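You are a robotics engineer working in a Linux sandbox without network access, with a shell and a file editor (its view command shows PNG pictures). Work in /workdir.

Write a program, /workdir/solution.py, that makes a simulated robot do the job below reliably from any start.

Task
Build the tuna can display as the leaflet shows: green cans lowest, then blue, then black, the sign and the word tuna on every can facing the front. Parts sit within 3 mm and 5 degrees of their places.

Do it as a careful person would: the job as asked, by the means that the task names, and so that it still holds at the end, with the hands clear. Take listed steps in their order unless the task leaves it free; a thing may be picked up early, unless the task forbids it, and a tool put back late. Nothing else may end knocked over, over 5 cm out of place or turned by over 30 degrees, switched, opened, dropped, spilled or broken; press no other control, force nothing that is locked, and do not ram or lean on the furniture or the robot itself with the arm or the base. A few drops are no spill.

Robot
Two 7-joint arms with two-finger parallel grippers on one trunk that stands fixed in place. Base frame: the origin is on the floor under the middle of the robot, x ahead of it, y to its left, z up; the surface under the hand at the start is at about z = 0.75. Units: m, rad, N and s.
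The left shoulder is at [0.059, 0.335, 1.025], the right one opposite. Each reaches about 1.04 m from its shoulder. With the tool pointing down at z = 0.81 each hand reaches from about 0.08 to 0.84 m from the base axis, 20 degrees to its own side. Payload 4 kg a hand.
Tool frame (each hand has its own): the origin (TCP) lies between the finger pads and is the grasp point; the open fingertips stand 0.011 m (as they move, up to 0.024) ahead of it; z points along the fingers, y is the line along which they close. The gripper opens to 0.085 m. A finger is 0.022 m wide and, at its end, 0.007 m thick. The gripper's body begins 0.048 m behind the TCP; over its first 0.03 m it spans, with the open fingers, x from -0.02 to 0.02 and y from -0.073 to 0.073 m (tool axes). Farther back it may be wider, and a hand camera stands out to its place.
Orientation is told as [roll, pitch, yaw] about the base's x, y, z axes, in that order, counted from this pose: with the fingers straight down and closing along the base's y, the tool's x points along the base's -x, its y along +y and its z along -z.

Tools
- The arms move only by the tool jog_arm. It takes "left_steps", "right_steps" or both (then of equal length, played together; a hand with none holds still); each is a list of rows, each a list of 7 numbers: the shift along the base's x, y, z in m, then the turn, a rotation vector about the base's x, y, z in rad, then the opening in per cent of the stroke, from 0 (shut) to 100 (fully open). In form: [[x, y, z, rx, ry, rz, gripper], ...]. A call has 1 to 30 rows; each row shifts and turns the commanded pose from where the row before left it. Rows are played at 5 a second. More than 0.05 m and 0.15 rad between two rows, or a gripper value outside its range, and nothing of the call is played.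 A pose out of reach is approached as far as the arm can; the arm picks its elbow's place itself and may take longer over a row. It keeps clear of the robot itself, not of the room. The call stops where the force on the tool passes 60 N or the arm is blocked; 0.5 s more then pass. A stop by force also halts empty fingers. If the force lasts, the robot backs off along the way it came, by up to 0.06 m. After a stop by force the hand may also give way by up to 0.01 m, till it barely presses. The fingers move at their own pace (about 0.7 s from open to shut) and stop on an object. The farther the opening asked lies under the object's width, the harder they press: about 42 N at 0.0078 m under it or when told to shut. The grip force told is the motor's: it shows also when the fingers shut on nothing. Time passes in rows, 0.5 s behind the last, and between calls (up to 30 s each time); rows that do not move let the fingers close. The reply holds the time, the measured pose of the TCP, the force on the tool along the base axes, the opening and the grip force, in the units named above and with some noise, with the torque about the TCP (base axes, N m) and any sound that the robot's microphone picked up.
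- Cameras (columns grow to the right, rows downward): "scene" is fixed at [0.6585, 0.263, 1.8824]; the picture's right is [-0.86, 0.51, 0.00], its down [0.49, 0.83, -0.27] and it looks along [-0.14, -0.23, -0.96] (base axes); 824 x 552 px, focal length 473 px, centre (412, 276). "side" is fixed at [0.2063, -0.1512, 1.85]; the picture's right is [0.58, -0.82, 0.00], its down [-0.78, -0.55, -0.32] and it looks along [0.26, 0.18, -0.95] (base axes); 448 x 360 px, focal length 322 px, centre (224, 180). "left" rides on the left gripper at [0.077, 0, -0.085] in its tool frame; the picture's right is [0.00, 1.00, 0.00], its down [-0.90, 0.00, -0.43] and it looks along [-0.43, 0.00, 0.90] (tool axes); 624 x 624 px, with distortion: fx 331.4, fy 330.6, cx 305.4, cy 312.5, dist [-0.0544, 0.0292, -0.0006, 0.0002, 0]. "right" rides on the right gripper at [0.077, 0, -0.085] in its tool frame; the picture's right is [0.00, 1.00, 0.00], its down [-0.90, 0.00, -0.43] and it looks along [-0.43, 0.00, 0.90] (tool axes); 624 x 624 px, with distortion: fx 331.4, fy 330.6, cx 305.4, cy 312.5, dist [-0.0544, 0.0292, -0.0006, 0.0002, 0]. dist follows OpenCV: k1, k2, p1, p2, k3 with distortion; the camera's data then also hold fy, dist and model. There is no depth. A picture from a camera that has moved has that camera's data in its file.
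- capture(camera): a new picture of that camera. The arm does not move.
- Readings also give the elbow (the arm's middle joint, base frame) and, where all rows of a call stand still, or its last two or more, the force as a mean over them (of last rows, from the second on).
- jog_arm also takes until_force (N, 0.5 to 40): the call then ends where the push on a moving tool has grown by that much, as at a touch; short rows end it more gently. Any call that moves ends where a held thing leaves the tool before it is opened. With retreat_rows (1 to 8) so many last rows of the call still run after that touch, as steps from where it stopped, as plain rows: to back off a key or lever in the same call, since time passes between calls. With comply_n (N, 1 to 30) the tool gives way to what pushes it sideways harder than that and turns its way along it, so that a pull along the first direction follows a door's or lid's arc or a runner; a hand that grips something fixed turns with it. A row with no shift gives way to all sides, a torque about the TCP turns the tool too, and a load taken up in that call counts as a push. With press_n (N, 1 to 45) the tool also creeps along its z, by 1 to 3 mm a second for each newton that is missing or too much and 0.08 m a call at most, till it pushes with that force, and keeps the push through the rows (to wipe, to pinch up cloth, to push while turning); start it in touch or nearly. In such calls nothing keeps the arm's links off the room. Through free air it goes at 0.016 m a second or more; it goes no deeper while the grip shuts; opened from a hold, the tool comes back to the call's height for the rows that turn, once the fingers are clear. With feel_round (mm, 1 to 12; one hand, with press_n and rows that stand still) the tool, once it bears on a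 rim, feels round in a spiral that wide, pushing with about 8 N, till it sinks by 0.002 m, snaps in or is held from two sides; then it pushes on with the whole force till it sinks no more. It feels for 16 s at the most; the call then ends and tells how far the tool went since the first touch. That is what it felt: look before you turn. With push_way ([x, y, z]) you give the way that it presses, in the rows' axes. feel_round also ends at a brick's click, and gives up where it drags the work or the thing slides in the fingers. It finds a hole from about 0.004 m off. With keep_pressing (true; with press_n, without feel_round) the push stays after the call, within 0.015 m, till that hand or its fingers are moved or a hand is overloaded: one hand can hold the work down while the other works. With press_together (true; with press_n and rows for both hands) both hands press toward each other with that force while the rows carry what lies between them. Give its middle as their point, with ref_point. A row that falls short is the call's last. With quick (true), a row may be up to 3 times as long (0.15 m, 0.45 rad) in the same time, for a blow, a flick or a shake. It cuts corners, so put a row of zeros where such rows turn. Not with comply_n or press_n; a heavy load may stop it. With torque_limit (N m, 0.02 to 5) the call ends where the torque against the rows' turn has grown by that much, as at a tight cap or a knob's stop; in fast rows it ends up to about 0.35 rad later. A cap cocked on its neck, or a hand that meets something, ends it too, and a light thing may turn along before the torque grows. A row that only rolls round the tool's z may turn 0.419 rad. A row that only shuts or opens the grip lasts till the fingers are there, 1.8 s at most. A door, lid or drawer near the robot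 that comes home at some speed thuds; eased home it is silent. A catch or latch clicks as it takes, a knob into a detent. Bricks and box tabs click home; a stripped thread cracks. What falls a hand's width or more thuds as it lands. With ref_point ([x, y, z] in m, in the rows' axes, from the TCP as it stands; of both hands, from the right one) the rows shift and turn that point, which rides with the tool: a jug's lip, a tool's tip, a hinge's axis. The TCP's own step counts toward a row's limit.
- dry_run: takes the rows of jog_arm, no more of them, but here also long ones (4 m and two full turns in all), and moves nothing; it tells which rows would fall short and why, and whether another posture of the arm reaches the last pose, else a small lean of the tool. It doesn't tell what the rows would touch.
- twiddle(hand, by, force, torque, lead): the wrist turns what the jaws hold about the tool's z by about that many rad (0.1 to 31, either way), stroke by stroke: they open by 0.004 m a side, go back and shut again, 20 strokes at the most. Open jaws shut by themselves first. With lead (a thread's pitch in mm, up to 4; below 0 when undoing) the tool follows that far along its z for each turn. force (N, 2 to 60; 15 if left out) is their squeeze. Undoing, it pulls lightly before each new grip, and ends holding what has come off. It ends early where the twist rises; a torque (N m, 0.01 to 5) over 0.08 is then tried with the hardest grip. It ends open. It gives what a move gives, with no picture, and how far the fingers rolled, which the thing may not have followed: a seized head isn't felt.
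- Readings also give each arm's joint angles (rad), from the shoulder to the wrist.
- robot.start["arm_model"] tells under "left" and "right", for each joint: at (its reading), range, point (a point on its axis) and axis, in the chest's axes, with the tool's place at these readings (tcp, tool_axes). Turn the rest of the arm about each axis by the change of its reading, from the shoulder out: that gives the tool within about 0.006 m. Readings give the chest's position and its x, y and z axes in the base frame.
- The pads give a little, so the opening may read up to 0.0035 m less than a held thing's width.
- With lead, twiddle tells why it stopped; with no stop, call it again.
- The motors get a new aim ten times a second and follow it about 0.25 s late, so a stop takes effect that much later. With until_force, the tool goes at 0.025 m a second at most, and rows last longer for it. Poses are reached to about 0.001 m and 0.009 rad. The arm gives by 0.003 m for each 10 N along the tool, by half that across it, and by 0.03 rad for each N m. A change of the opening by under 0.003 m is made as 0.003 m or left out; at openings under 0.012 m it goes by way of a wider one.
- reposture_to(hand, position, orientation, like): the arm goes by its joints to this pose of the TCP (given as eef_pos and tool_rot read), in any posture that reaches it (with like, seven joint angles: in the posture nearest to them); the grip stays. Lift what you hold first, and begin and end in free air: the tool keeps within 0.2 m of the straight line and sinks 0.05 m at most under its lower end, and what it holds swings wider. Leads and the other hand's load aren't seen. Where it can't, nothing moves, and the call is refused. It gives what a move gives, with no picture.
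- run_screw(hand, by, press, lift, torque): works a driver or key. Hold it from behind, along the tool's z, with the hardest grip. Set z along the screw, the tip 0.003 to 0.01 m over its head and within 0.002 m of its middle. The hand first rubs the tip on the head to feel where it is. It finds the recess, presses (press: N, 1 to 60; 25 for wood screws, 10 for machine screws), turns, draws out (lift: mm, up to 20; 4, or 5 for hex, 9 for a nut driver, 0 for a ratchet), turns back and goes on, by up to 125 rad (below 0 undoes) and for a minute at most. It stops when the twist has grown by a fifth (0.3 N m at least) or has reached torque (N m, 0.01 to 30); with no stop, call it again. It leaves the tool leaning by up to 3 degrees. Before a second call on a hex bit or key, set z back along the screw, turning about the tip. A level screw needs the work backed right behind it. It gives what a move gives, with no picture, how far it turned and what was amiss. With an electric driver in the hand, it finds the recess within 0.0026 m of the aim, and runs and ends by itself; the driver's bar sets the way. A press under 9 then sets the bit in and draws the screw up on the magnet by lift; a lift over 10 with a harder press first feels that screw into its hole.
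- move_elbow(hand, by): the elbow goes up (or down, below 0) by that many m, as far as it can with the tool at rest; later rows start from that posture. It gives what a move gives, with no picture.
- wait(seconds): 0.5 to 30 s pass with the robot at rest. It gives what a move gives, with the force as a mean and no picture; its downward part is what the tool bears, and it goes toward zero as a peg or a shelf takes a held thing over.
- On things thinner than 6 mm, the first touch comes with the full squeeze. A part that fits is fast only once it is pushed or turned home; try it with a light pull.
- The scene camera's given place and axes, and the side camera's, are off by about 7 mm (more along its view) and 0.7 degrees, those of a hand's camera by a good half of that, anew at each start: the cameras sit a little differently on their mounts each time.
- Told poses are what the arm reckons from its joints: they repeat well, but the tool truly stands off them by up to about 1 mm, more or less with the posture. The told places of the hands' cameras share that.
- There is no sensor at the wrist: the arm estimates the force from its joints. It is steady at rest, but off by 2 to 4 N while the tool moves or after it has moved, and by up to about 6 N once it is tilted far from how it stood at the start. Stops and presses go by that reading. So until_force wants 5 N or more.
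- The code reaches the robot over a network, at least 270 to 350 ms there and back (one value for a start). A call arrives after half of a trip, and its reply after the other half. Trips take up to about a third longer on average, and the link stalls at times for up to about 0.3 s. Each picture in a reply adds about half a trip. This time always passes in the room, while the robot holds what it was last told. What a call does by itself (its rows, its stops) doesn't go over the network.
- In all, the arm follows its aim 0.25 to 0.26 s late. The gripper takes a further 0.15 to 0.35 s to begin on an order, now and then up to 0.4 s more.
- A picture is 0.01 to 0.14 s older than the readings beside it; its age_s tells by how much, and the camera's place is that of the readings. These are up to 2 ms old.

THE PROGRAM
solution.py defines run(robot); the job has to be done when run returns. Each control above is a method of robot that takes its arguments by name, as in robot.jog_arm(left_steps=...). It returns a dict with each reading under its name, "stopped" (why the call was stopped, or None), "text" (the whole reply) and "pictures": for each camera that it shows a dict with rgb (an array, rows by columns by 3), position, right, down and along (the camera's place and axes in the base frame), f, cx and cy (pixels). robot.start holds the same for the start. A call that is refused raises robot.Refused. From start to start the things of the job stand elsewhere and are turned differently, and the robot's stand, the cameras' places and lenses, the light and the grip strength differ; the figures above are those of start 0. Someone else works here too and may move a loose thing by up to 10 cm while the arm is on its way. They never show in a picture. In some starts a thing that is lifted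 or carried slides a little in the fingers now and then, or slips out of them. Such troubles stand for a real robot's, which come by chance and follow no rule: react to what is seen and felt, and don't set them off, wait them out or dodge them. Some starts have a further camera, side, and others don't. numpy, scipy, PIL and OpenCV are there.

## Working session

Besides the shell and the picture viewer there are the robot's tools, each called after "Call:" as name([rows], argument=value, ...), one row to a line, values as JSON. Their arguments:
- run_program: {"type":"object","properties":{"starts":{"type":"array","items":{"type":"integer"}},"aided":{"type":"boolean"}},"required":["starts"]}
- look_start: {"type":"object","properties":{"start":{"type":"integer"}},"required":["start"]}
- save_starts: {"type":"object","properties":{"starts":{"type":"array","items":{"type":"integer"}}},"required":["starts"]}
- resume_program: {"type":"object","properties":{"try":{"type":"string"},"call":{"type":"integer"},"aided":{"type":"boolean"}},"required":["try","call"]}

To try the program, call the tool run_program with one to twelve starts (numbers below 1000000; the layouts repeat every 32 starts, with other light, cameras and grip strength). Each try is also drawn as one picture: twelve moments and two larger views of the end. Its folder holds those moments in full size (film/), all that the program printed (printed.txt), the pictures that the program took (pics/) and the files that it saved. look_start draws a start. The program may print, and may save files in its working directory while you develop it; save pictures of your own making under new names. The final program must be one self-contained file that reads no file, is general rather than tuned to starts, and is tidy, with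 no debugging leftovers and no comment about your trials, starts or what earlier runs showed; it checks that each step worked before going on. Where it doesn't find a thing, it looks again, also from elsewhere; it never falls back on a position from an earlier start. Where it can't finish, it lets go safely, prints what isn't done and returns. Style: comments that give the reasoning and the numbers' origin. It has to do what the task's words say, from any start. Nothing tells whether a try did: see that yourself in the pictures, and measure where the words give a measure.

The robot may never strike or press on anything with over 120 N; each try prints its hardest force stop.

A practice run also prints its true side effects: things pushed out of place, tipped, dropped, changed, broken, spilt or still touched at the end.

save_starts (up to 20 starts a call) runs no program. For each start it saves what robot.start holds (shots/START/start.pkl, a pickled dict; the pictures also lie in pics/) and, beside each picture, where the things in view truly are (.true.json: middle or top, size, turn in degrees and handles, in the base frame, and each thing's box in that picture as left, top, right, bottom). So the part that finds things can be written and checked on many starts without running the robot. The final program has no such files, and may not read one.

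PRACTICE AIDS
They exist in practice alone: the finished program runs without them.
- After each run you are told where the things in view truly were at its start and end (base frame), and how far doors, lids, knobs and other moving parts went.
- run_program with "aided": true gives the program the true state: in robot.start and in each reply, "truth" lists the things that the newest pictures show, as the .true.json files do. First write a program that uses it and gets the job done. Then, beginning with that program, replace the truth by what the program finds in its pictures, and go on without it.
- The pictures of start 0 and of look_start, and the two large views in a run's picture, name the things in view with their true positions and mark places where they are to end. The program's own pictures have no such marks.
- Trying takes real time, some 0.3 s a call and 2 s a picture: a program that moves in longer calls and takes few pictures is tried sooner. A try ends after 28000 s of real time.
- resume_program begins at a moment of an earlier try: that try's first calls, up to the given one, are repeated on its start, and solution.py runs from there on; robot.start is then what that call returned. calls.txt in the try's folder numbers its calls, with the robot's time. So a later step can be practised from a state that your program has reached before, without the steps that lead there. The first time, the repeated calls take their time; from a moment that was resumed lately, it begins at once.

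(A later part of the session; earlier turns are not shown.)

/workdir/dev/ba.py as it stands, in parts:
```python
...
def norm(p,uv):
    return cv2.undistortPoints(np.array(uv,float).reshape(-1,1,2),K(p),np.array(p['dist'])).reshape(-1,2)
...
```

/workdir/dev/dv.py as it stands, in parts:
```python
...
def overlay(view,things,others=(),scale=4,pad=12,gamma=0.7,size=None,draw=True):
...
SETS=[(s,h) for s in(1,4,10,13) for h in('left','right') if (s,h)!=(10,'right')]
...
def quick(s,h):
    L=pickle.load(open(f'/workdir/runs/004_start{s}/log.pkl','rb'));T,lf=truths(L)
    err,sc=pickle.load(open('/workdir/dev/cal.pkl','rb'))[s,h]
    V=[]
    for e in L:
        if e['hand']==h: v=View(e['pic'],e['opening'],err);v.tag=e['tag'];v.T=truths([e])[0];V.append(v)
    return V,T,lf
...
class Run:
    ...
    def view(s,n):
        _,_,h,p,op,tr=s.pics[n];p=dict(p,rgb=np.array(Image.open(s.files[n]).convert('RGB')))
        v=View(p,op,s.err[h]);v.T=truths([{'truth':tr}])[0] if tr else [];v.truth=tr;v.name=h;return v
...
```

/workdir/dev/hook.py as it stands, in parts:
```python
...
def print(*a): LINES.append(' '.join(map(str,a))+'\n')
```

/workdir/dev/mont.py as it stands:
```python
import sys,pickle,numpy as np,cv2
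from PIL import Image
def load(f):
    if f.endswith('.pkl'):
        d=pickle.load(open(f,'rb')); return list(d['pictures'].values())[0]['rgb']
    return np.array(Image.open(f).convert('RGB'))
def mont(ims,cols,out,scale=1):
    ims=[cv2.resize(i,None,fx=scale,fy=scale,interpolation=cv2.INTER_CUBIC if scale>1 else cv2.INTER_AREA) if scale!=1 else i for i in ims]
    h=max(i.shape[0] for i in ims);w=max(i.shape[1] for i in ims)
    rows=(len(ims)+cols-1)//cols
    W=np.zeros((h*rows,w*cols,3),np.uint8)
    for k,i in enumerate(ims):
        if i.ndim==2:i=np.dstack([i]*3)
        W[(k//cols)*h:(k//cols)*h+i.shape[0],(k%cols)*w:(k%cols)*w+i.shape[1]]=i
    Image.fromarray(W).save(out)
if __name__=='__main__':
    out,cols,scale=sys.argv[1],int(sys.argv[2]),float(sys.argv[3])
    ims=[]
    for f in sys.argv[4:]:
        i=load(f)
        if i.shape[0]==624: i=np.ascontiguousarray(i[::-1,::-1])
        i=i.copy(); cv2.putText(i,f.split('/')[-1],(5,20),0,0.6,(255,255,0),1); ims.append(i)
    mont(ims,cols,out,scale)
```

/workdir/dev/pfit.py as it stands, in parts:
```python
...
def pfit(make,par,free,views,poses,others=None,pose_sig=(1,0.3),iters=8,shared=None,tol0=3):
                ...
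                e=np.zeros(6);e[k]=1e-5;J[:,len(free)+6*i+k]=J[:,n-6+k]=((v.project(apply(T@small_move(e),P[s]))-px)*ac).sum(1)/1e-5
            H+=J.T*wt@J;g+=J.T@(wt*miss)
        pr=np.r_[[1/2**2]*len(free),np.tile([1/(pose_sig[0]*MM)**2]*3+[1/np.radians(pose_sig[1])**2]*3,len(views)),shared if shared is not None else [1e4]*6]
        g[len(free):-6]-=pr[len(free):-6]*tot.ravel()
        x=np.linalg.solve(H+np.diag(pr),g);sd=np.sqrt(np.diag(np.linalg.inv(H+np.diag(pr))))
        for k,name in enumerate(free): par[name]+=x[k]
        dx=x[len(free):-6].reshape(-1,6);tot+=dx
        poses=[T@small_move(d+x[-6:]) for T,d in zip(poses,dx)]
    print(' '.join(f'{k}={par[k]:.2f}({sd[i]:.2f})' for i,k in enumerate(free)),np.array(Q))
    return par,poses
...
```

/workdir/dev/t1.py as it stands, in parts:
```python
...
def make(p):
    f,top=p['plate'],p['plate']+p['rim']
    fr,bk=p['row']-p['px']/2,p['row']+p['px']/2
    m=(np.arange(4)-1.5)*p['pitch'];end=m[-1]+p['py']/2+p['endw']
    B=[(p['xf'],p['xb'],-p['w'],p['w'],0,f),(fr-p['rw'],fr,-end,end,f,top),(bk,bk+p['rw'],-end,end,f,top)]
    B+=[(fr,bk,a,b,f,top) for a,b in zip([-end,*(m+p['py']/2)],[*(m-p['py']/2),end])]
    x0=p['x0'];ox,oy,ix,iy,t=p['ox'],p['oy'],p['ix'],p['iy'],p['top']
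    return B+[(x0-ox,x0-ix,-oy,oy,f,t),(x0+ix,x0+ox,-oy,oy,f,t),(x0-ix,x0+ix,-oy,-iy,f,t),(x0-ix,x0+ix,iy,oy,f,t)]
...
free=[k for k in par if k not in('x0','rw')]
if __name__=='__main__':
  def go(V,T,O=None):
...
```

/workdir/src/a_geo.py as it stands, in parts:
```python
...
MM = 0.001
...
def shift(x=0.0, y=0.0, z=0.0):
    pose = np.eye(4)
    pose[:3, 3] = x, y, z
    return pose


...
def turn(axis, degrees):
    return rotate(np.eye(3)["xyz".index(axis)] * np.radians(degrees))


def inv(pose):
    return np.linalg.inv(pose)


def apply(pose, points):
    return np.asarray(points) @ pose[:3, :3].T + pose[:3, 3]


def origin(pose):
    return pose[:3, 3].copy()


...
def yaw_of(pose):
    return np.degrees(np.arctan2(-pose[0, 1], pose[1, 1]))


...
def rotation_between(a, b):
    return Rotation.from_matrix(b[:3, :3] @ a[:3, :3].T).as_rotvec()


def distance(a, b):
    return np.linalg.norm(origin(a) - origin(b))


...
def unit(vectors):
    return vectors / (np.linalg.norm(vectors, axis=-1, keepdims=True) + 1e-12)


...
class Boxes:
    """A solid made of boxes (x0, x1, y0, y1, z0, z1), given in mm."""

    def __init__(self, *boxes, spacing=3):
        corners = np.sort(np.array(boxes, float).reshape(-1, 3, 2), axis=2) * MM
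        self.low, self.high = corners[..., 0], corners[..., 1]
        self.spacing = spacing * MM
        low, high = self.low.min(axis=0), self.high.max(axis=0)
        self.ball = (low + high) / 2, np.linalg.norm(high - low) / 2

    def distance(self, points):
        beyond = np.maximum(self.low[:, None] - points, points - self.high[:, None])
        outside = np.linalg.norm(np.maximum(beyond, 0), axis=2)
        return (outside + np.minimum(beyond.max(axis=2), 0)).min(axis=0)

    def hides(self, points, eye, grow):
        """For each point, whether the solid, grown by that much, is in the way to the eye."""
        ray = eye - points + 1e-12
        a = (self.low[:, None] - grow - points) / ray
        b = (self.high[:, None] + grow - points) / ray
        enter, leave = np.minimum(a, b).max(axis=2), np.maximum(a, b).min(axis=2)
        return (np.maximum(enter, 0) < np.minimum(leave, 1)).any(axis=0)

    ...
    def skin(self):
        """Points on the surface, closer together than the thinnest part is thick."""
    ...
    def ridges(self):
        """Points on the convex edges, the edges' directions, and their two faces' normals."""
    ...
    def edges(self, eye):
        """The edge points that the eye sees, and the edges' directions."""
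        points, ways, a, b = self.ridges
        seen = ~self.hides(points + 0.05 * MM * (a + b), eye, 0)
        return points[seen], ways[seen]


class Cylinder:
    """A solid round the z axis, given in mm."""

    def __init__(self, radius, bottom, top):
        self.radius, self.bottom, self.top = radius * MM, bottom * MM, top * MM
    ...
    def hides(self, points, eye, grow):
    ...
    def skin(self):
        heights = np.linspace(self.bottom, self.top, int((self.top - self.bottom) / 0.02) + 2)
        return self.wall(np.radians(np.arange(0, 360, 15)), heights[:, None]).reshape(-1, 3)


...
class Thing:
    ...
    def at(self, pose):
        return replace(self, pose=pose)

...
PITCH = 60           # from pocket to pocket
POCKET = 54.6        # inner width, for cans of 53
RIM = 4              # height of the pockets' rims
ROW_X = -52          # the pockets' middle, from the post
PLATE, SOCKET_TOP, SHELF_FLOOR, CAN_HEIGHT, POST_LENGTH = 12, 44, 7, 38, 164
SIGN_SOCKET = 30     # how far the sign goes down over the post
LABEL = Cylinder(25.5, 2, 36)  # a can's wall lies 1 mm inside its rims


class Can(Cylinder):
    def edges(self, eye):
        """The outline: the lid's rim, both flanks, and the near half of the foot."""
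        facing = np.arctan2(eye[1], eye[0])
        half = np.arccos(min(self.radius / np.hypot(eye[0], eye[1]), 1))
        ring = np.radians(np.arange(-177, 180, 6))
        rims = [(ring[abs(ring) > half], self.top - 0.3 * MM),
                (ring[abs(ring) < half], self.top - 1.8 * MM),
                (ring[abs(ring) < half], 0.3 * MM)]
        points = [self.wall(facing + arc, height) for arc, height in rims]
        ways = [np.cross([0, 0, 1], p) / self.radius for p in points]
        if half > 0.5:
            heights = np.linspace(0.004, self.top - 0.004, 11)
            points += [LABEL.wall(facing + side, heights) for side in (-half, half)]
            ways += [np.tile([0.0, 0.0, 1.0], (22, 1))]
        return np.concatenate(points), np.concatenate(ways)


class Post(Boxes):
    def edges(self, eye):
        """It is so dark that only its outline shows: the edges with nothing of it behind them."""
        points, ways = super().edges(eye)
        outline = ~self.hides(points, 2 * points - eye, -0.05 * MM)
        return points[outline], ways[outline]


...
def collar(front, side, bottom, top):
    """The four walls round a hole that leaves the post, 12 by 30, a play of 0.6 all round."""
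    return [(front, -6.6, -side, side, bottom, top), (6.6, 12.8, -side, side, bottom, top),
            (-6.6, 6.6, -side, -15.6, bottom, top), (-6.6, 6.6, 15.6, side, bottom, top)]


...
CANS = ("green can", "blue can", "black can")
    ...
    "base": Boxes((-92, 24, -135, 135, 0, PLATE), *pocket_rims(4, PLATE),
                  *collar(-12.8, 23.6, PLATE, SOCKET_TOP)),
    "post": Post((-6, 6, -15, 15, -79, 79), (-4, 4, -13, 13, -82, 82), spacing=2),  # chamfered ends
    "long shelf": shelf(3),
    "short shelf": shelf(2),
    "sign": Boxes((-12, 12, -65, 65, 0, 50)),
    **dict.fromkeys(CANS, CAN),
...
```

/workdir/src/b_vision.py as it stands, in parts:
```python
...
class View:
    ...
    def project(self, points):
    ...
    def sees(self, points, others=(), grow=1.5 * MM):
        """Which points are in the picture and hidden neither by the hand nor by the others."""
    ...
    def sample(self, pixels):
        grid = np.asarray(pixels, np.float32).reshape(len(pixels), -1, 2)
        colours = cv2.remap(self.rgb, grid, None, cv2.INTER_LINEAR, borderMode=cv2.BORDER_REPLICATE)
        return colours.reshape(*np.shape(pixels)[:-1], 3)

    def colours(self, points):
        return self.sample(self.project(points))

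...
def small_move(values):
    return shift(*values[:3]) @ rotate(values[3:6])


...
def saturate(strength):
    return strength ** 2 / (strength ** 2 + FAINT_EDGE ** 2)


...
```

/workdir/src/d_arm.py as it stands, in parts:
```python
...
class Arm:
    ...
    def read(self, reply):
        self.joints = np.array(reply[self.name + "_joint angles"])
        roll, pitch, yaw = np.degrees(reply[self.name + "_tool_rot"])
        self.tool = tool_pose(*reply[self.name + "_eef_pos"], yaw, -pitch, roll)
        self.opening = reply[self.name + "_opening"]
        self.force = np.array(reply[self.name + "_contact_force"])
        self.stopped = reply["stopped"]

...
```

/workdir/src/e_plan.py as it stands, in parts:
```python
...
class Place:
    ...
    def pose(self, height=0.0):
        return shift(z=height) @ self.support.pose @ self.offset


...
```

View /workdir/dev/m.png

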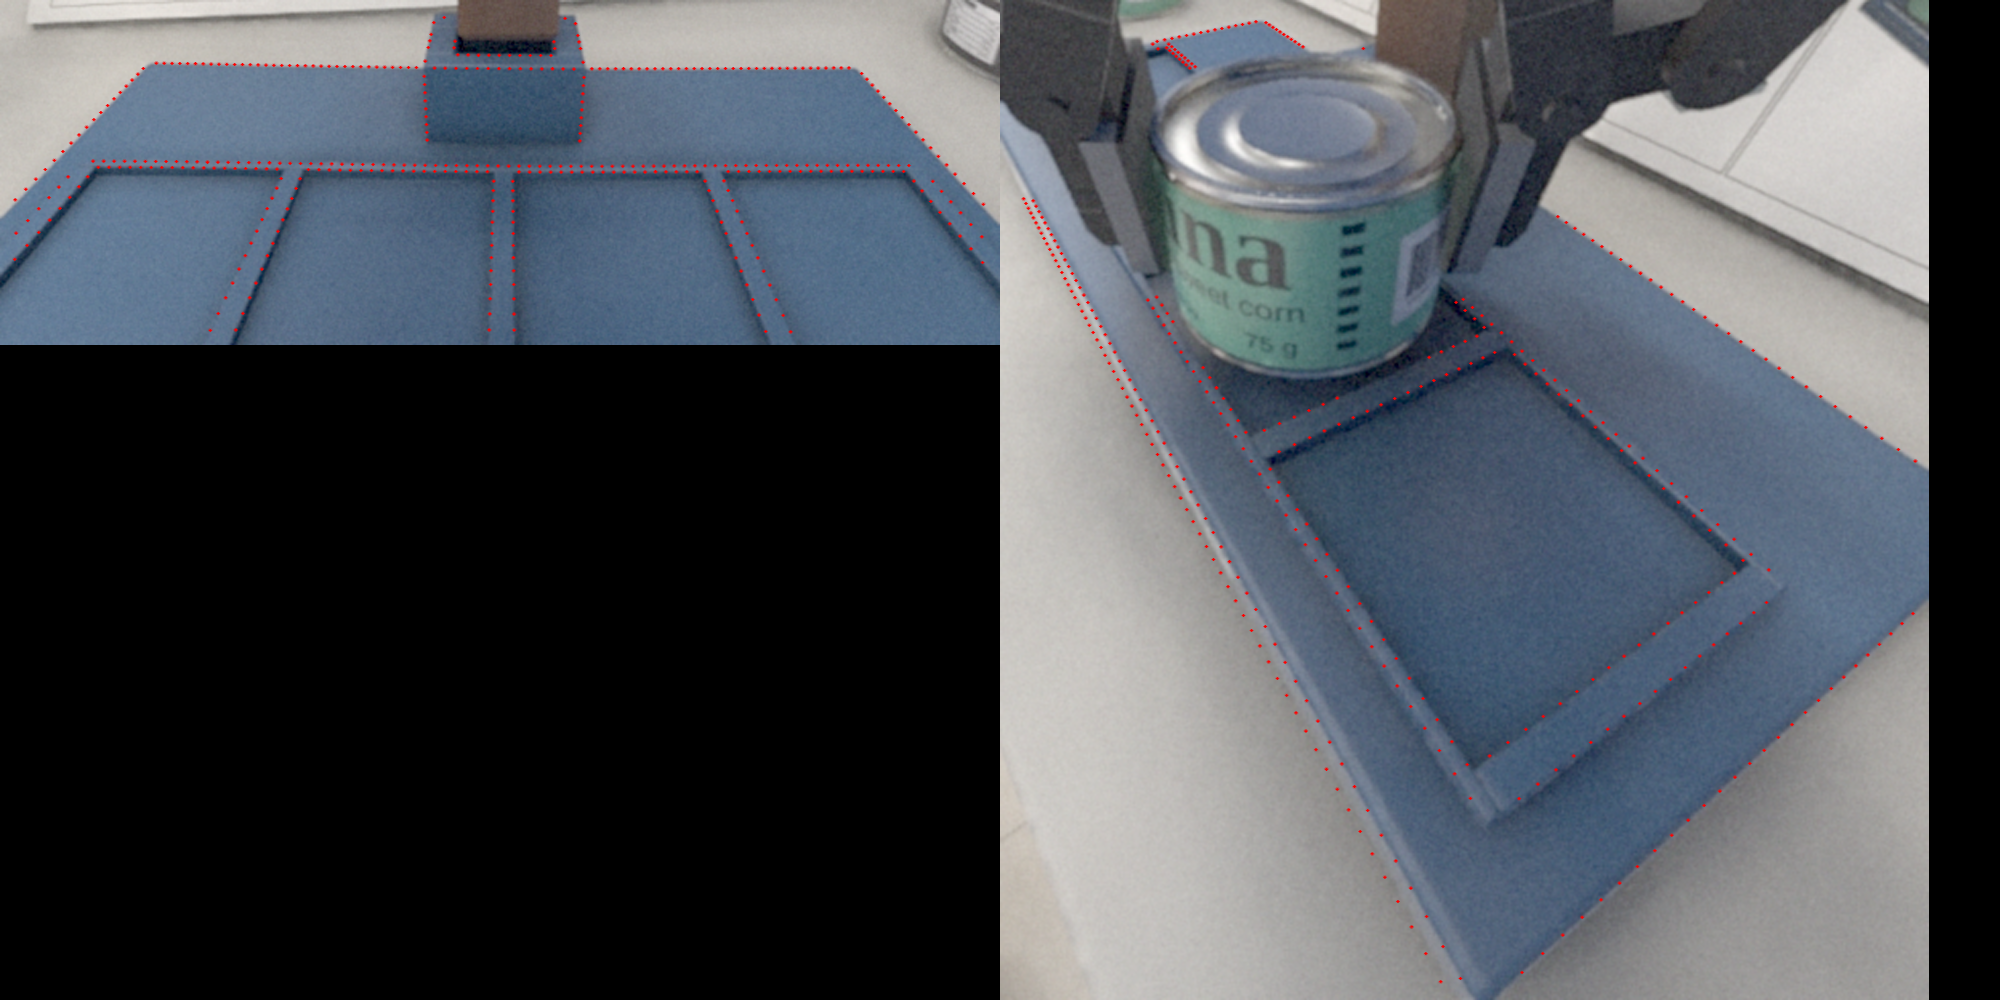

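```bash
cd /workdir/dev && cat > gfit.py <<'E'
from dv import *
def gfit(edges,par,free,groups,pose_sig=(0.4,0.12),iters=7,tol0=1.5,zfix=True,quiet=False):
    """edges(par,eye,sel=None)->(points,ways,sel) ; groups: list of (pose, views, others-per-view). Shared pose per group + small per-view offsets."""
    par=dict(par);G=[[ [T.copy() for v in V],np.zeros((len(V),6))] for T,V,O in groups];nf=len(free)
    for it in range(iters):
        tol=max(0.7,tol0*0.7**it);HH=np.eye(nf)/2**2;gg=np.zeros(nf);keep=[];Q=[]
        for (T0,V,O),(poses,tot) in zip(groups,G):
            n=nf+6*len(V)+6;H=np.zeros((n,n));g=np.zeros(n)
            for i,(v,T) in enumerate(zip(V,poses)):
                eye=apply(inv(T),v.eye);P,W,sel=edges(par,eye)
                s=v.sees(apply(T,P),O[i])
                if s.sum()<10: continue
                p=apply(T,P[s]);w=W[s]@T[:3,:3].T;px=v.project(p);al=unit(v.project(p+1e-4*w)-px);ac=al[:,::-1]*[1,-1]
                off=np.arange(-60,61)/8
                prof=np.mean([v.sample(px[:,None]+off[:,None]*ac[:,None]+t*al[:,None]) for t in range(-2,3)],0)
                sl=8*ndimage.gaussian_filter1d(prof,6.4,axis=1,order=1);st=np.sqrt((sl**2).mean(2))/(prof.mean((1,2))[:,None]+20)
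                l,h,r=st[:,:-2],st[:,1:-1],st[:,2:];pk=(h>=l)&(h>r);o=off[1:-1]
                b=np.argmax(pk*h*np.exp(-.5*(o/(1.5*tol))**2),1);ar=np.arange(len(b));miss=o[b];f=pk[ar,b]*saturate(h[ar,b])
                wt=f/(1+(miss/tol)**2)**2/(10*.25);Q.append(np.mean(f*(abs(miss)<1)))
                J=np.zeros((len(p),n))
                for k,name in enumerate(free):
                    q=dict(par);q[name]+=0.01;J[:,k]=((v.project(apply(T,edges(q,eye,sel)[0][s]))-px)*ac).sum(1)/0.01
                for k in range(6):
                    e=np.zeros(6);e[k]=1e-5;F=shift(*origin(T));J[:,nf+6*i+k]=J[:,n-6+k]=((v.project(apply(F@small_move(e)@inv(F),p))-px)*ac).sum(1)/1e-5
                H+=J.T*wt@J;g+=J.T@(wt*miss)
            pr=np.r_[[0]*nf,np.tile([1/(pose_sig[0]*MM)**2]*3+[1/np.radians(pose_sig[1])**2]*3,len(V)),[1e4,1e4,1e10 if zfix else 1e4,1e9,1e9,1e3]]
            g[nf:-6]-=pr[nf:-6]*tot.ravel();H+=np.diag(pr)
            K=np.linalg.inv(H[nf:,nf:]);HH+=H[:nf,:nf]-H[:nf,nf:]@K@H[nf:,:nf];gg+=g[:nf]-H[:nf,nf:]@K@g[nf:];keep.append((K,H[nf:,:nf],g[nf:]))
        x=np.linalg.solve(HH,gg);sd=np.sqrt(np.diag(np.linalg.inv(HH)))
        for k,name in enumerate(free): par[name]+=x[k]
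        for Gi,(K,B,g) in zip(G,keep):
            y=K@(g-B@x);dx=y[:-6].reshape(-1,6);Gi[1]+=dx
            Gi[0]=[shift(*origin(T))@small_move(d+y[-6:])@shift(*-origin(T))@T for T,d in zip(Gi[0],dx)]
    if not quiet: print(' '.join(f'{k}={par[k]:.2f}({sd[i]:.2f})' for i,k in enumerate(free)),'Q %.3f n %d'%(np.mean(Q),len(Q)))
    return par,[g[0] for g in G]
def box_edges(make,soft=False):
    """first box is rounded with radius par['r']"""
    cache={}
    def edges(par,eye,sel=None):
        B=Boxes(*make(par),spacing=2)
        if sel is None:
            key=tuple(par.values())
            if key not in cache:
                P,W,A,Bn=B.ridges[:4]
                rel=(P[None]-B.low[:,None])/(B.high-B.low)[:,None]
                ok=((rel>-1e-6)&(rel<1+1e-6)).all(2)&(((abs(rel)<1e-6)|(abs(rel-1)<1e-6)).sum(2)>=2)
                own=ok.argmax(0);cache[key]=P,W,A,Bn,own,rel[own,np.arange(len(P))]
            P,W,A,Bn,own,rel=cache[key]
            s=~B.hides(P+0.05*MM*(A+Bn),eye,0)
            fa,fb=((eye-P)*A).sum(1),((eye-P)*Bn).sum(1)
            N=np.where((fa*fb<0)[:,None],unit(abs(fb)[:,None]*A+abs(fa)[:,None]*Bn),unit(A+Bn))
            if not soft: s&=(own>0)|(fa*fb<0)
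            sel=own[s],rel[s],W[s],((N-A-Bn)*(own==0)[:,None])[s]
        own,rel,W,D=sel
        return B.low[own]+rel*(B.high-B.low)[own]+par['r']*MM*D,W,sel
    return edges
def groups_of(kind,maxd=0.3,runs=('009',),sets=SETS):
    out=[]
    def add(V,t):
        V=[v for v in V if v.sees(t.skin).mean()>0.25 and np.linalg.norm(v.eye-t.middle)<maxd and any(distance(u.pose,t.pose)<1e-4 for u in v.T)]
        if len(V)>1:
            O=[[u for u in v.T if distance(u.pose,t.pose)>1e-4] for v in V]
            out.append((fit(t,V,O[0],slide=2*MM,twist=0 if t.kind in CANS else 1,firm=(1e-6,1e-4))[0].pose,V,O))
    for s,h in sets:
        V,T,_=quick(s,h)
        for t in T:
            if t.kind in kind: add(V,t)
    for r in runs:
        R=Run(r);A=[R.view(n) for n in R.pics]
        for h in('left','right'):
            V=[v for v in A if v.name==h];T={tuple(t.middle):t for v in V for t in v.T if t.kind in kind and abs(t.skin[:,2].min()-0.75)<2e-4}
            for t in T.values(): add(V,t)
    return out
E
cat > t2.py <<'E'
from gfit import *
from t1 import make,par
par.update(r=2,row=-52.5,px=55,py=55,endw=5,rw=2.5)
G=groups_of(['base'])
gfit(box_edges(make),par,[k for k in par if k not in('x0','rw')],G)
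gfit(box_edges(make,True),par,[k for k in par if k not in('x0','rw')],G)
G=groups_of(['base'],0.2)
gfit(box_edges(make),par,['rw','px','py','rim','endw','row','r'],G)
G=groups_of(['post'])
mk=lambda p:[(-p['x'],p['x'],-p['y'],p['y'],-p['z'],p['z']),(-p['cx'],p['cx'],-p['cy'],p['cy'],-p['L'],p['L'])]
p=dict(x=6,y=15,z=79,cx=4,cy=13,L=82,r=0.5)
gfit(box_edges(mk),p,list(p),G)
gfit(box_edges(mk),p,['r','z','cx','cy'],G)
G=groups_of(['sign'])
mk=lambda p:[(-p['x'],p['x'],-p['y'],p['y'],0,p['z'])]
p=dict(x=12,y=65,z=50,r=0.5)
gfit(box_edges(mk),p,list(p),G)
gfit(box_edges(mk,True),p,list(p),G)
E
time python3 t2.py
```

```text
plate=14.60(0.19) rim=2.72(0.12) row=-53.10(0.05) px=54.81(0.03) py=55.23(0.03) pitch=60.02(0.03) endw=4.97(0.04) ox=12.99(0.03) oy=23.78(0.03) ix=7.22(0.05) iy=15.67(0.05) top=43.45(0.10) xf=-92.85(0.06) xb=23.49(0.05) w=135.39(0.06) r=4.16(0.22) Q 0.760 n 67
plate=13.31(0.10) rim=3.88(0.06) row=-53.15(0.05) px=54.76(0.03) py=55.27(0.03) pitch=60.05(0.03) endw=4.99(0.04) ox=12.99(0.03) oy=23.80(0.03) ix=7.18(0.05) iy=15.68(0.05) top=43.27(0.09) xf=-92.75(0.06) xb=23.35(0.05) w=135.29(0.06) r=2.07(0.13) Q 0.733 n 67
rw=2.11(0.06) px=54.79(0.10) py=54.72(0.06) rim=3.85(0.11) endw=5.18(0.07) row=-52.32(0.07) r=2.28(0.15) Q 0.815 n 7
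x=5.80(0.67) y=15.01(0.07) z=80.12(0.24) cx=3.79(0.54) cy=12.57(0.96) L=82.09(0.36) r=-0.12(1.13) Q 0.893 n 5
r=0.17(0.17) z=80.15(0.19) cx=3.67(0.33) cy=12.54(0.98) Q 0.893 n 5
x=11.67(0.61) y=65.50(1.96) z=50.35(0.90) r=1.10(1.64) Q 0.710 n 3
x=12.31(0.31) y=65.57(1.96) z=49.62(0.58) r=1.41(1.15) Q 0.802 n 3
real	0m51.939s
user	1m32.383s
sys	0m0.626s
```

```bash
cd /workdir/dev && cat > t2.py <<'E'
from gfit import *
def can_edges(parts):
  def edges(p,eye,sel=None):
    facing=np.arctan2(eye[1],eye[0]);d=np.hypot(*eye[:2]);half=np.arccos(min(0.026/d,1))
    ring=np.radians(np.arange(-177,180,6));near=ring[abs(ring)<half-0.15];far=ring[abs(ring)>half]
    P=[];W=[]
    def arc(a,r,z): u=np.c_[np.cos(facing+a),np.sin(facing+a),0*a];P.append((u*r+[0,0,z])*MM);W.append(np.cross([0,0,1],u));return u
    def torus(a,R,z,r,sg):
        arc(a,R-r,z);n=unit(np.cross(W[-1],eye-P[-1]))*sg;P[-1]=P[-1]+r*MM*n
    if 'l' in parts: arc(near,p['rl'],p['lt']);arc(near,p['rl'],p['lb'])
    if 'f' in parts and half>0.5:
        for s in(-half,half):
            h=np.linspace(4,32,11);P.append(np.c_[p['rl']*np.cos(facing+s)+0*h,p['rl']*np.sin(facing+s)+0*h,h]*MM);W.append(np.tile([0,0,1.],(11,1)))
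    if 't' in parts: torus(far,p['R'],p['zt'],1,1)
    if 'b' in parts: torus(near,p['Rb'],p['zb'],1,1)
    if 'c' in parts: arc(ring,p['r1'],p['z1']);arc(ring,p['r2'],p['z2'])
    return np.concatenate(P),np.concatenate(W),1
  return edges
par=dict(rl=25.6,lt=35,lb=2.2,R=26.5,zt=37,Rb=26.5,zb=1,r1=19,z1=36,r2=11.7,z2=36)
if __name__=='__main__':
  for k in CANS:
    G=groups_of([k],0.2);print(k,len(G))
    gfit(can_edges('lftb'),par,['rl','lt','lb','R','zt','Rb','zb'],G)
    p,P=gfit(can_edges('lftc'),par,['rl','lt','lb','R','zt','r1','z1','r2','z2'],G)
    class S: edges=lambda eye:can_edges('lftc')(p,eye)[:2]
    L=sorted([(distance(v.pose,T),i,j) for i,(g,Ps) in enumerate(zip(G,P)) for j,(v,T) in enumerate(zip(g[1],Ps))])[:3]
    globals().setdefault('ims',[]).extend(overlay(G[i][1][j],[Thing('c',S,P[i][j])],size=480) for _,i,j in L)
  mont(ims,3,'m.png',1)
E
time python3 t2.py
```

```text
green can 9
rl=25.64(0.08) lt=35.34(0.28) lb=1.91(0.39) R=26.06(0.06) zt=37.15(0.24) Rb=26.03(0.14) zb=0.10(0.46) Q 0.632 n 26
rl=25.69(0.07) lt=35.10(0.28) lb=1.45(0.37) R=26.15(0.06) zt=36.97(0.24) r1=18.69(0.04) z1=35.27(0.24) r2=11.67(0.04) z2=35.54(0.24) Q 0.661 n 26
blue can 8
rl=25.60(0.07) lt=35.56(0.23) lb=2.46(0.34) R=26.03(0.06) zt=37.52(0.19) Rb=25.94(0.17) zb=0.82(0.66) Q 0.626 n 23
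rl=25.52(0.06) lt=35.34(0.22) lb=2.17(0.32) R=25.92(0.05) zt=37.55(0.18) r1=18.41(0.03) z1=36.03(0.18) r2=11.44(0.02) z2=36.03(0.18) Q 0.749 n 23
black can 3
rl=25.75(0.12) lt=35.44(0.38) lb=2.71(0.73) R=26.18(0.13) zt=37.00(0.35) Rb=26.15(0.22) zb=1.23(0.89) Q 0.705 n 9
rl=25.71(0.11) lt=35.36(0.39) lb=2.44(0.74) R=26.15(0.12) zt=36.94(0.35) r1=18.41(0.07) z1=35.58(0.35) r2=11.45(0.06) z2=35.61(0.35) Q 0.723 n 9
real	0m13.824s
user	0m13.329s
sys	0m0.424s
```

View /workdir/dev/m.png

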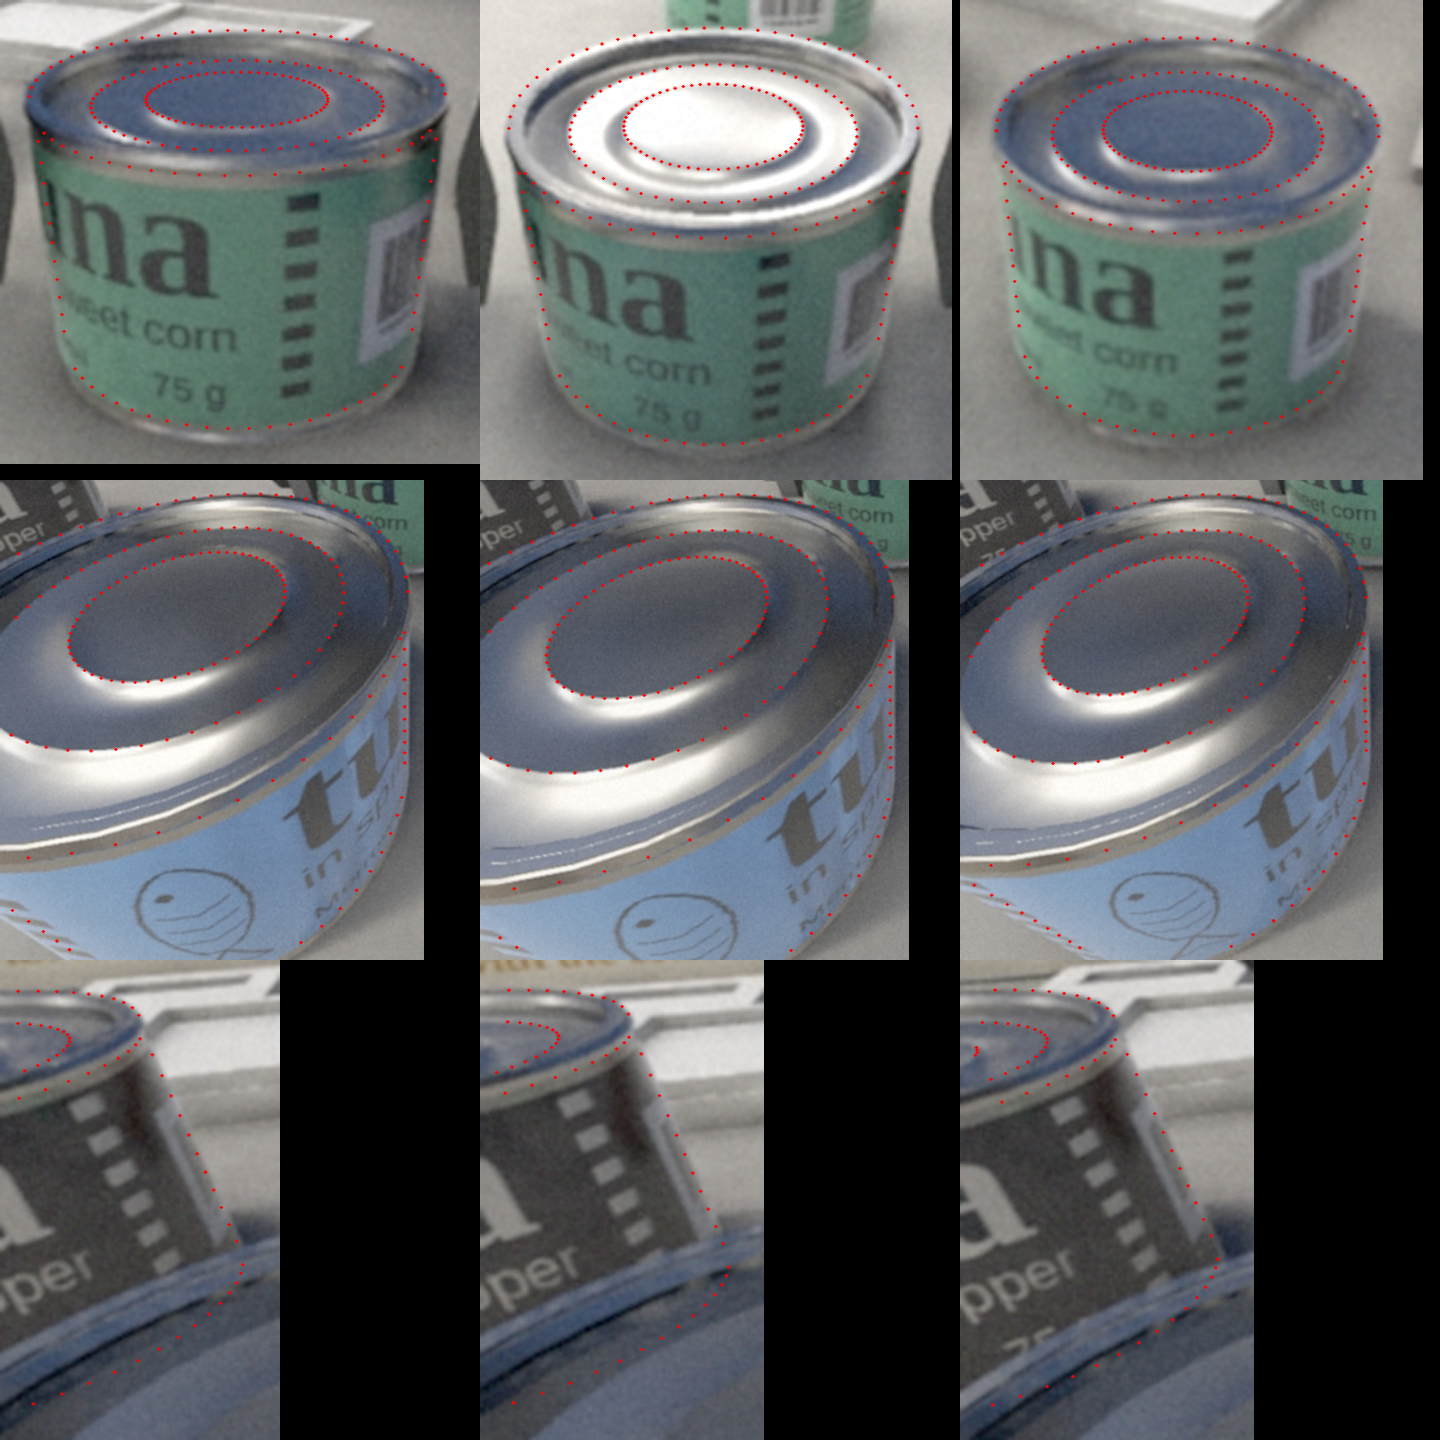

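```bash
cd /workdir && python3 - <<'E'
import re
p='src/a_geo.py';s=open(p).read()
s=s.replace('''    """A solid made of boxes (x0, x1, y0, y1, z0, z1), given in mm."""

    def __init__(self, *boxes, spacing=3):''','''    """A solid made of boxes (x0, x1, y0, y1, z0, z1), given in mm. The first one's edges may
    be rounded off with some radius."""

    def __init__(self, *boxes, spacing=3, rounded=0):''')
s=s.replace("        self.spacing = spacing * MM\n","        self.spacing, self.rounded = spacing * MM, rounded * MM\n")
s=s.replace('''        seen = ~self.hides(points + 0.05 * MM * (a + b), eye, 0)
        return points[seen], ways[seen]
''','''        seen = ~self.hides(points + 0.05 * MM * (a + b), eye, 0)
        if self.rounded:  # such an edge shows where the line of sight grazes it, else at its middle
            first = ((points > self.low[0] - 1e-6) & (points < self.high[0] + 1e-6)).all(axis=1)
            on_a, on_b = (((eye - points) * normal).sum(axis=1, keepdims=True) for normal in (a, b))
            normals = unit(np.where(on_a * on_b < 0, abs(on_b) * a + abs(on_a) * b, a + b))
            points = points + self.rounded * first[:, None] * (normals - a - b)
        return points[seen], ways[seen]
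''')
old=s[s.index("class Can(Cylinder):"):s.index("class Post(Boxes):")]
new='''class Can(Cylinder):
    def edges(self, eye):
        """The far half of the lid's rim, the lid's two rings, and the label's outline. The rest
        of the bare metal mirrors the room, so its edges come and go."""
        facing = np.arctan2(eye[1], eye[0])
        half = np.arccos(min(LABEL.radius / np.hypot(eye[0], eye[1]), 1))
        ring = np.radians(np.arange(-177, 180, 6))
        far, near = ring[abs(ring) > half], ring[abs(ring) < half - 0.15]
        arcs = [(far, 25.1, 37.2), (ring[::2], 18.5, 35.7), (ring[::3], 11.5, 35.7),
                (near, 25.65, 34.1), (near, 25.65, 2.2)]
        points = [Cylinder(radius, 0, 0).wall(facing + arc, z * MM) for arc, radius, z in arcs]
        ways = [unit(np.cross([0, 0, 1], p)) for p in points]
        points[0] += MM * unit(np.cross(ways[0], eye - points[0]))  # the rim is a bead 2 mm thick
        if half > 0.5:
            points += [LABEL.wall(facing + side, np.linspace(4, 32, 11) * MM) for side in (-half, half)]
            ways += [np.tile([0.0, 0.0, 1.0], (22, 1))]
        return np.concatenate(points), np.concatenate(ways)


'''
s=s.replace(old,new)
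s=s.replace("LABEL = Cylinder(25.5, 2, 36)","LABEL = Cylinder(25.65, 2, 34)")
s=s.replace("POCKET = 54.6 ","POCKET = 54.8 ").replace("ROW_X = -52   ","ROW_X = -52.2 ").replace("= 12, 44, 7, 38, 164","= 14, 44, 7, 38, 164")
s=s.replace("*collar(-12.8, 23.6, PLATE, SOCKET_TOP)),","*collar(-12.6, 23.7, PLATE, SOCKET_TOP), rounded=2),").replace("(6.6, 12.8, -side","(6.6, 12.6, -side")
s=s.replace("Post((-6, 6, -15, 15, -79, 79), (-4, 4, -13, 13, -82, 82), spacing=2)","Post((-6, 6, -15, 15, -80, 80), (-4, 4, -13, 13, -82, 82), spacing=2)")
s=s.replace("Boxes((-12, 12, -65, 65, 0, 50)),","Boxes((-12, 12, -65, 65, 0, 50), rounded=1),")
open(p,'w').write(s)
E
cd dev && cat > t3.py <<'E'
from gfit import *
def track(can,before,guess,view):
    step=0.3*MM
    def wall(spots): return LABEL.wall(facing+(spots[...,0]-110)*step/LABEL.radius,spots[...,1]*step)
    e=apply(inv(can.pose),before.eye);facing=np.arctan2(e[1],e[0])
    grid=wall(np.stack(np.meshgrid(np.arange(220),np.arange(126)),-1))
    def flat(v,c):
        g=cv2.GaussianBlur(v.colours(apply(c.pose,grid)).mean(2),None,1);return np.clip(128*g/(cv2.GaussianBlur(g,None,8)+1),0,255).astype(np.uint8)
    a=flat(before,can);m=np.zeros(a.shape,np.uint8);m[20:102,20:-20]=1
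    spots=cv2.goodFeaturesToTrack(a,80,0.05,6,mask=m,blockSize=5)
    for it in range(3):
        b=flat(view,guess);there=cv2.calcOpticalFlowPyrLK(a,b,spots,None,winSize=(17,17),maxLevel=2 if it==0 else 0)[0]
        px=view.project(apply(guess.pose,wall(there[:,0].astype(float))));P=wall(spots[:,0].astype(float))
        r=optimize.least_squares(lambda x:(view.project(apply(guess.pose@small_move(x),P))-px).ravel(),np.zeros(6),loss='cauchy',f_scale=0.3,x_scale=[1e-3]*3+[.03]*3)
        guess=guess.at(guess.pose@small_move(r.x))
    return guess,np.median(abs(r.fun))
def f(P): return f'{origin(P)*1000}{np.degrees(rotation_between(np.eye(4),P))}'
if __name__=='__main__':
  from t2 import can_edges,par
  for k in CANS: gfit(can_edges('lftc'),dict(par,lt=33.8,R=26.1,zt=37.2,r1=18.5,r2=11.5,z1=35.7,z2=35.7),['rl','lt','lb','R','r1','z1','r2','z2'],groups_of([k],0.17),tol0=0.8,zfix=False)
  R=Run('009')
  for pre,held in(((104,107,110),(115,119,123)),((132,135,138),(144,148,152,156,160))):
    V=[R.view(n) for n in pre];t=min([t for t in V[-1].T if t.kind in CANS],key=lambda t:distance(t.pose,V[-1].tool));O=[o for o in V[-1].T if o is not t]
    A=shift(*origin(t.pose))@turn('z',yaw_of(V[-1].tool))
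    for v in V: c,q=fit(t,[v],O,slide=3*MM,twist=0,firm=(3*MM,.1));print('single free z',q,f(inv(A)@c.pose@inv(t.pose)@A))
    c,q=fit(t,V,O,slide=3*MM,twist=0,firm=(1*MM,.1));print('multi',q,f(inv(A)@c.pose@inv(t.pose)@A))
    for n in held:
        v=R.view(n);M=v.tool@inv(V[-1].tool);g=c.at(M@c.pose);B=M@A
        e,q=fit(g,[v],[],v.tool@turn('x',90),6*MM,8,(0.5*MM,0.4));k,s=track(c,V[-1],g,v)
        print(n,'edge %.2f'%q,f(inv(B)@e.pose@inv(g.pose)@B),' track %.2f'%s,f(inv(B)@k.pose@inv(g.pose)@B))
E
python3 t3.py
```

```text
rl=25.61(0.32) lt=33.83(0.23) lb=2.45(0.52) R=26.30(0.35) r1=18.45(0.23) z1=35.72(0.17) r2=11.39(0.16) z2=35.76(0.18) Q 0.675 n 4
rl=25.59(0.19) lt=33.33(0.16) lb=1.47(0.35) R=26.02(0.19) r1=18.45(0.13) z1=35.69(0.08) r2=11.46(0.08) z2=35.69(0.09) Q 0.622 n 6
rl=25.36(0.98) lt=34.36(0.35) lb=2.20(2.00) R=25.69(0.99) r1=17.92(0.80) z1=35.80(0.24) r2=11.16(0.80) z2=35.86(0.32) Q 0.741 n 4
single free z 0.6168535 [ 0.4   0.   -0.38][-0. -0. -0.]
single free z 0.7161489 [-0.02  0.06  0.23][-0. -0. -0.]
single free z 0.8063198 [-0.65  0.23  0.41][ 0.   -0.02 -0.  ]
multi 0.7039681 [-0.02  0.09  0.12][ 0.   -0.03 -0.  ]
115 edge 0.71 [-3.51 -0.09  1.24][0.04 1.04 0.  ]  track 0.12 [-0.29 -0.22  0.24][-0.12 -0.08 -0.01]
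119 edge 0.73 [-3.65 -0.07  1.23][0.08 1.14 0.  ]  track 0.12 [-0.16 -0.14  0.18][ 0.07 -0.18  0.06]
123 edge 0.71 [-3.66 -0.07  1.22][0.06 1.15 0.01]  track 0.11 [-0.05 -0.24 -0.05][-0.15  0.02 -0.07]
single free z 0.74217564 [ 1.59  0.26 -0.52][-0.  0. -0.]
single free z 0.77069724 [0.44 0.61 0.21][-0. -0.  0.]
single free z 0.6891308 [0.8  0.46 0.15][-0.01  0.01 -0.  ]
multi 0.7421315 [0.86 0.42 0.07][-0.    0.01 -0.  ]
144 edge 0.65 [-4.41  0.1   1.31][0.13 1.1  0.01]  track 0.11 [0.14 0.45 0.19][ 0.47 -0.18  0.5 ]
148 edge 0.63 [-3.63  0.19  1.05][0.07 0.85 0.01]  track 0.12 [0.01 0.4  0.2 ][ 0.45 -0.1   0.38]
152 edge 0.65 [0.11 0.16 0.09][ 0.12 -0.12 -0.  ]  track 0.11 [0.11 0.42 0.11][ 0.55 -0.06  0.32]
156 edge 0.64 [-0.89  0.12  0.35][0.08 0.15 0.  ]  track 0.10 [-0.04  0.35  0.11][0.44 0.09 0.25]
160 edge 0.63 [-3.39  0.17  1.02][0.1  0.76 0.01]  track 0.14 [0.11 0.35 0.25][ 0.48 -0.29  0.22]
```

```bash
cd /workdir && sed -i 's/(near, 25.65, 34.1), (near, 25.65, 2.2)\]/(near[::2], 25.65, 35.3), (near[1::2], 25.65, 33.9), (near, 25.65, 2.2)]/' src/a_geo.py
cd dev && cat > t4.py <<'E'
from t3 import *
R=Run('009')
for pre,held in(((104,107,110),(115,119,123)),((132,135,138),(144,148,152,156,160))):
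    V=[R.view(n) for n in pre];t=min([t for t in V[-1].T if t.kind in CANS],key=lambda t:distance(t.pose,V[-1].tool));O=[o for o in V[-1].T if o is not t]
    A=shift(*origin(t.pose))@turn('z',yaw_of(V[-1].tool))
    c,q=fit(t,V,O,slide=3*MM,twist=0,firm=(1*MM,.1));print('multi',q,f(inv(A)@c.pose@inv(t.pose)@A))
    for n in held:
        v=R.view(n);M=v.tool@inv(V[-1].tool);g=c.at(M@c.pose);B=M@A
        e,q=fit(g,[v],[],v.tool@turn('x',90),6*MM,8,(0.5*MM,0.4))
        print(n,'edge %.2f'%q,f(inv(B)@e.pose@inv(g.pose)@B))
for n in(83,87,91,95,101,115,119,123,129):
    v=R.view(n);b=[t for t in v.T if t.kind=='base'][0];p=[t for t in v.T if t.kind=='post'][0]
    B,q=fit(b,[v],[o for o in v.T if o is not b],slide=4*MM,twist=3,firm=(1*MM,0.2))
    P,q2=fit(p,[v],[o for o in v.T if o is not p],v.tool@turn('x',90),6*MM,8,(0.5*MM,0.4)) if n<100 else fit(p,[v],[o for o in v.T if o is not p],slide=4*MM,twist=0,firm=(1*MM,0.2))
    print(n,'base %.2f'%q,f(inv(b.pose)@B.pose),'post %.2f'%q2,f(inv(B.pose)@P.pose@turn('z',180)@shift(z=-0.082)))
E
python3 t4.py
```

```text
multi 0.7101949 [-0.    0.1   0.13][ 0.   -0.02 -0.  ]
115 edge 0.71 [-1.45  0.06  0.41][0.13 0.43 0.  ]
119 edge 0.78 [-3.83 -0.07  1.06][0.1  1.9  0.01]
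123 edge 0.76 [-3.82 -0.08  0.95][0.06 2.07 0.01]
multi 0.74144614 [0.92 0.4  0.07][0.   0.02 0.  ]
144 edge 0.61 [-1.58  0.24  0.57][0.11 0.58 0.01]
148 edge 0.59 [-3.76  0.19  1.11][0.1  1.1  0.01]
152 edge 0.60 [-1.27  0.2   0.47][0.12 0.45 0.01]
156 edge 0.60 [ 0.81  0.07 -0.1 ][ 0.04 -0.07 -0.  ]
160 edge 0.64 [-3.05  0.21  0.62][ 0.07 -0.83 -0.01]
83 base 0.91 [-0.76 -0.32 -0.05][-0.05  0.03  0.36] post 0.99 [ 2.26  0.13 60.98][ 0.25 -0.06  0.65]
87 base 0.88 [-0.99 -0.3  -0.1 ][-0.06 -0.01  0.34] post 0.94 [ 0.34 -1.02 37.57][-0.15  0.43  0.67]
91 base 0.89 [-0.82 -0.04  0.1 ][-0.05 -0.02  0.38] post 0.97 [-0.06 -0.8  48.5 ][-0.17  0.38  0.61]
95 base 0.89 [-0.67 -0.   -0.16][-0.06 -0.01  0.35] post 0.97 [ 0.47  0.1  47.45][0.2  0.22 0.63]
101 base 0.85 [-0.97 -0.28 -0.3 ][-0.06  0.04  0.35] post 0.98 [ 2.35  0.1  14.31][ 0.04 -0.04  0.65]
115 base 0.79 [-0.37  0.18 -0.06][ 0.   -0.14  0.46] post 0.00 [ 0.63 -0.61 14.06][-0.    0.14  0.54]
119 base 0.73 [ 0.06 -0.1   0.05][-0.02 -0.1   0.34] post 0.00 [ 0.2  -0.33 13.95][0.03 0.1  0.66]
123 base 0.75 [-0.09  0.12 -0.08][-0.02 -0.1   0.35] post 0.00 [ 0.34 -0.56 14.08][0.02 0.1  0.65]
129 base 0.76 [-0.   -0.43 -0.08][-0.03  0.05  0.32] post 0.99 [ 1.34  2.03 14.08][ 0.03 -0.05  0.68]
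```

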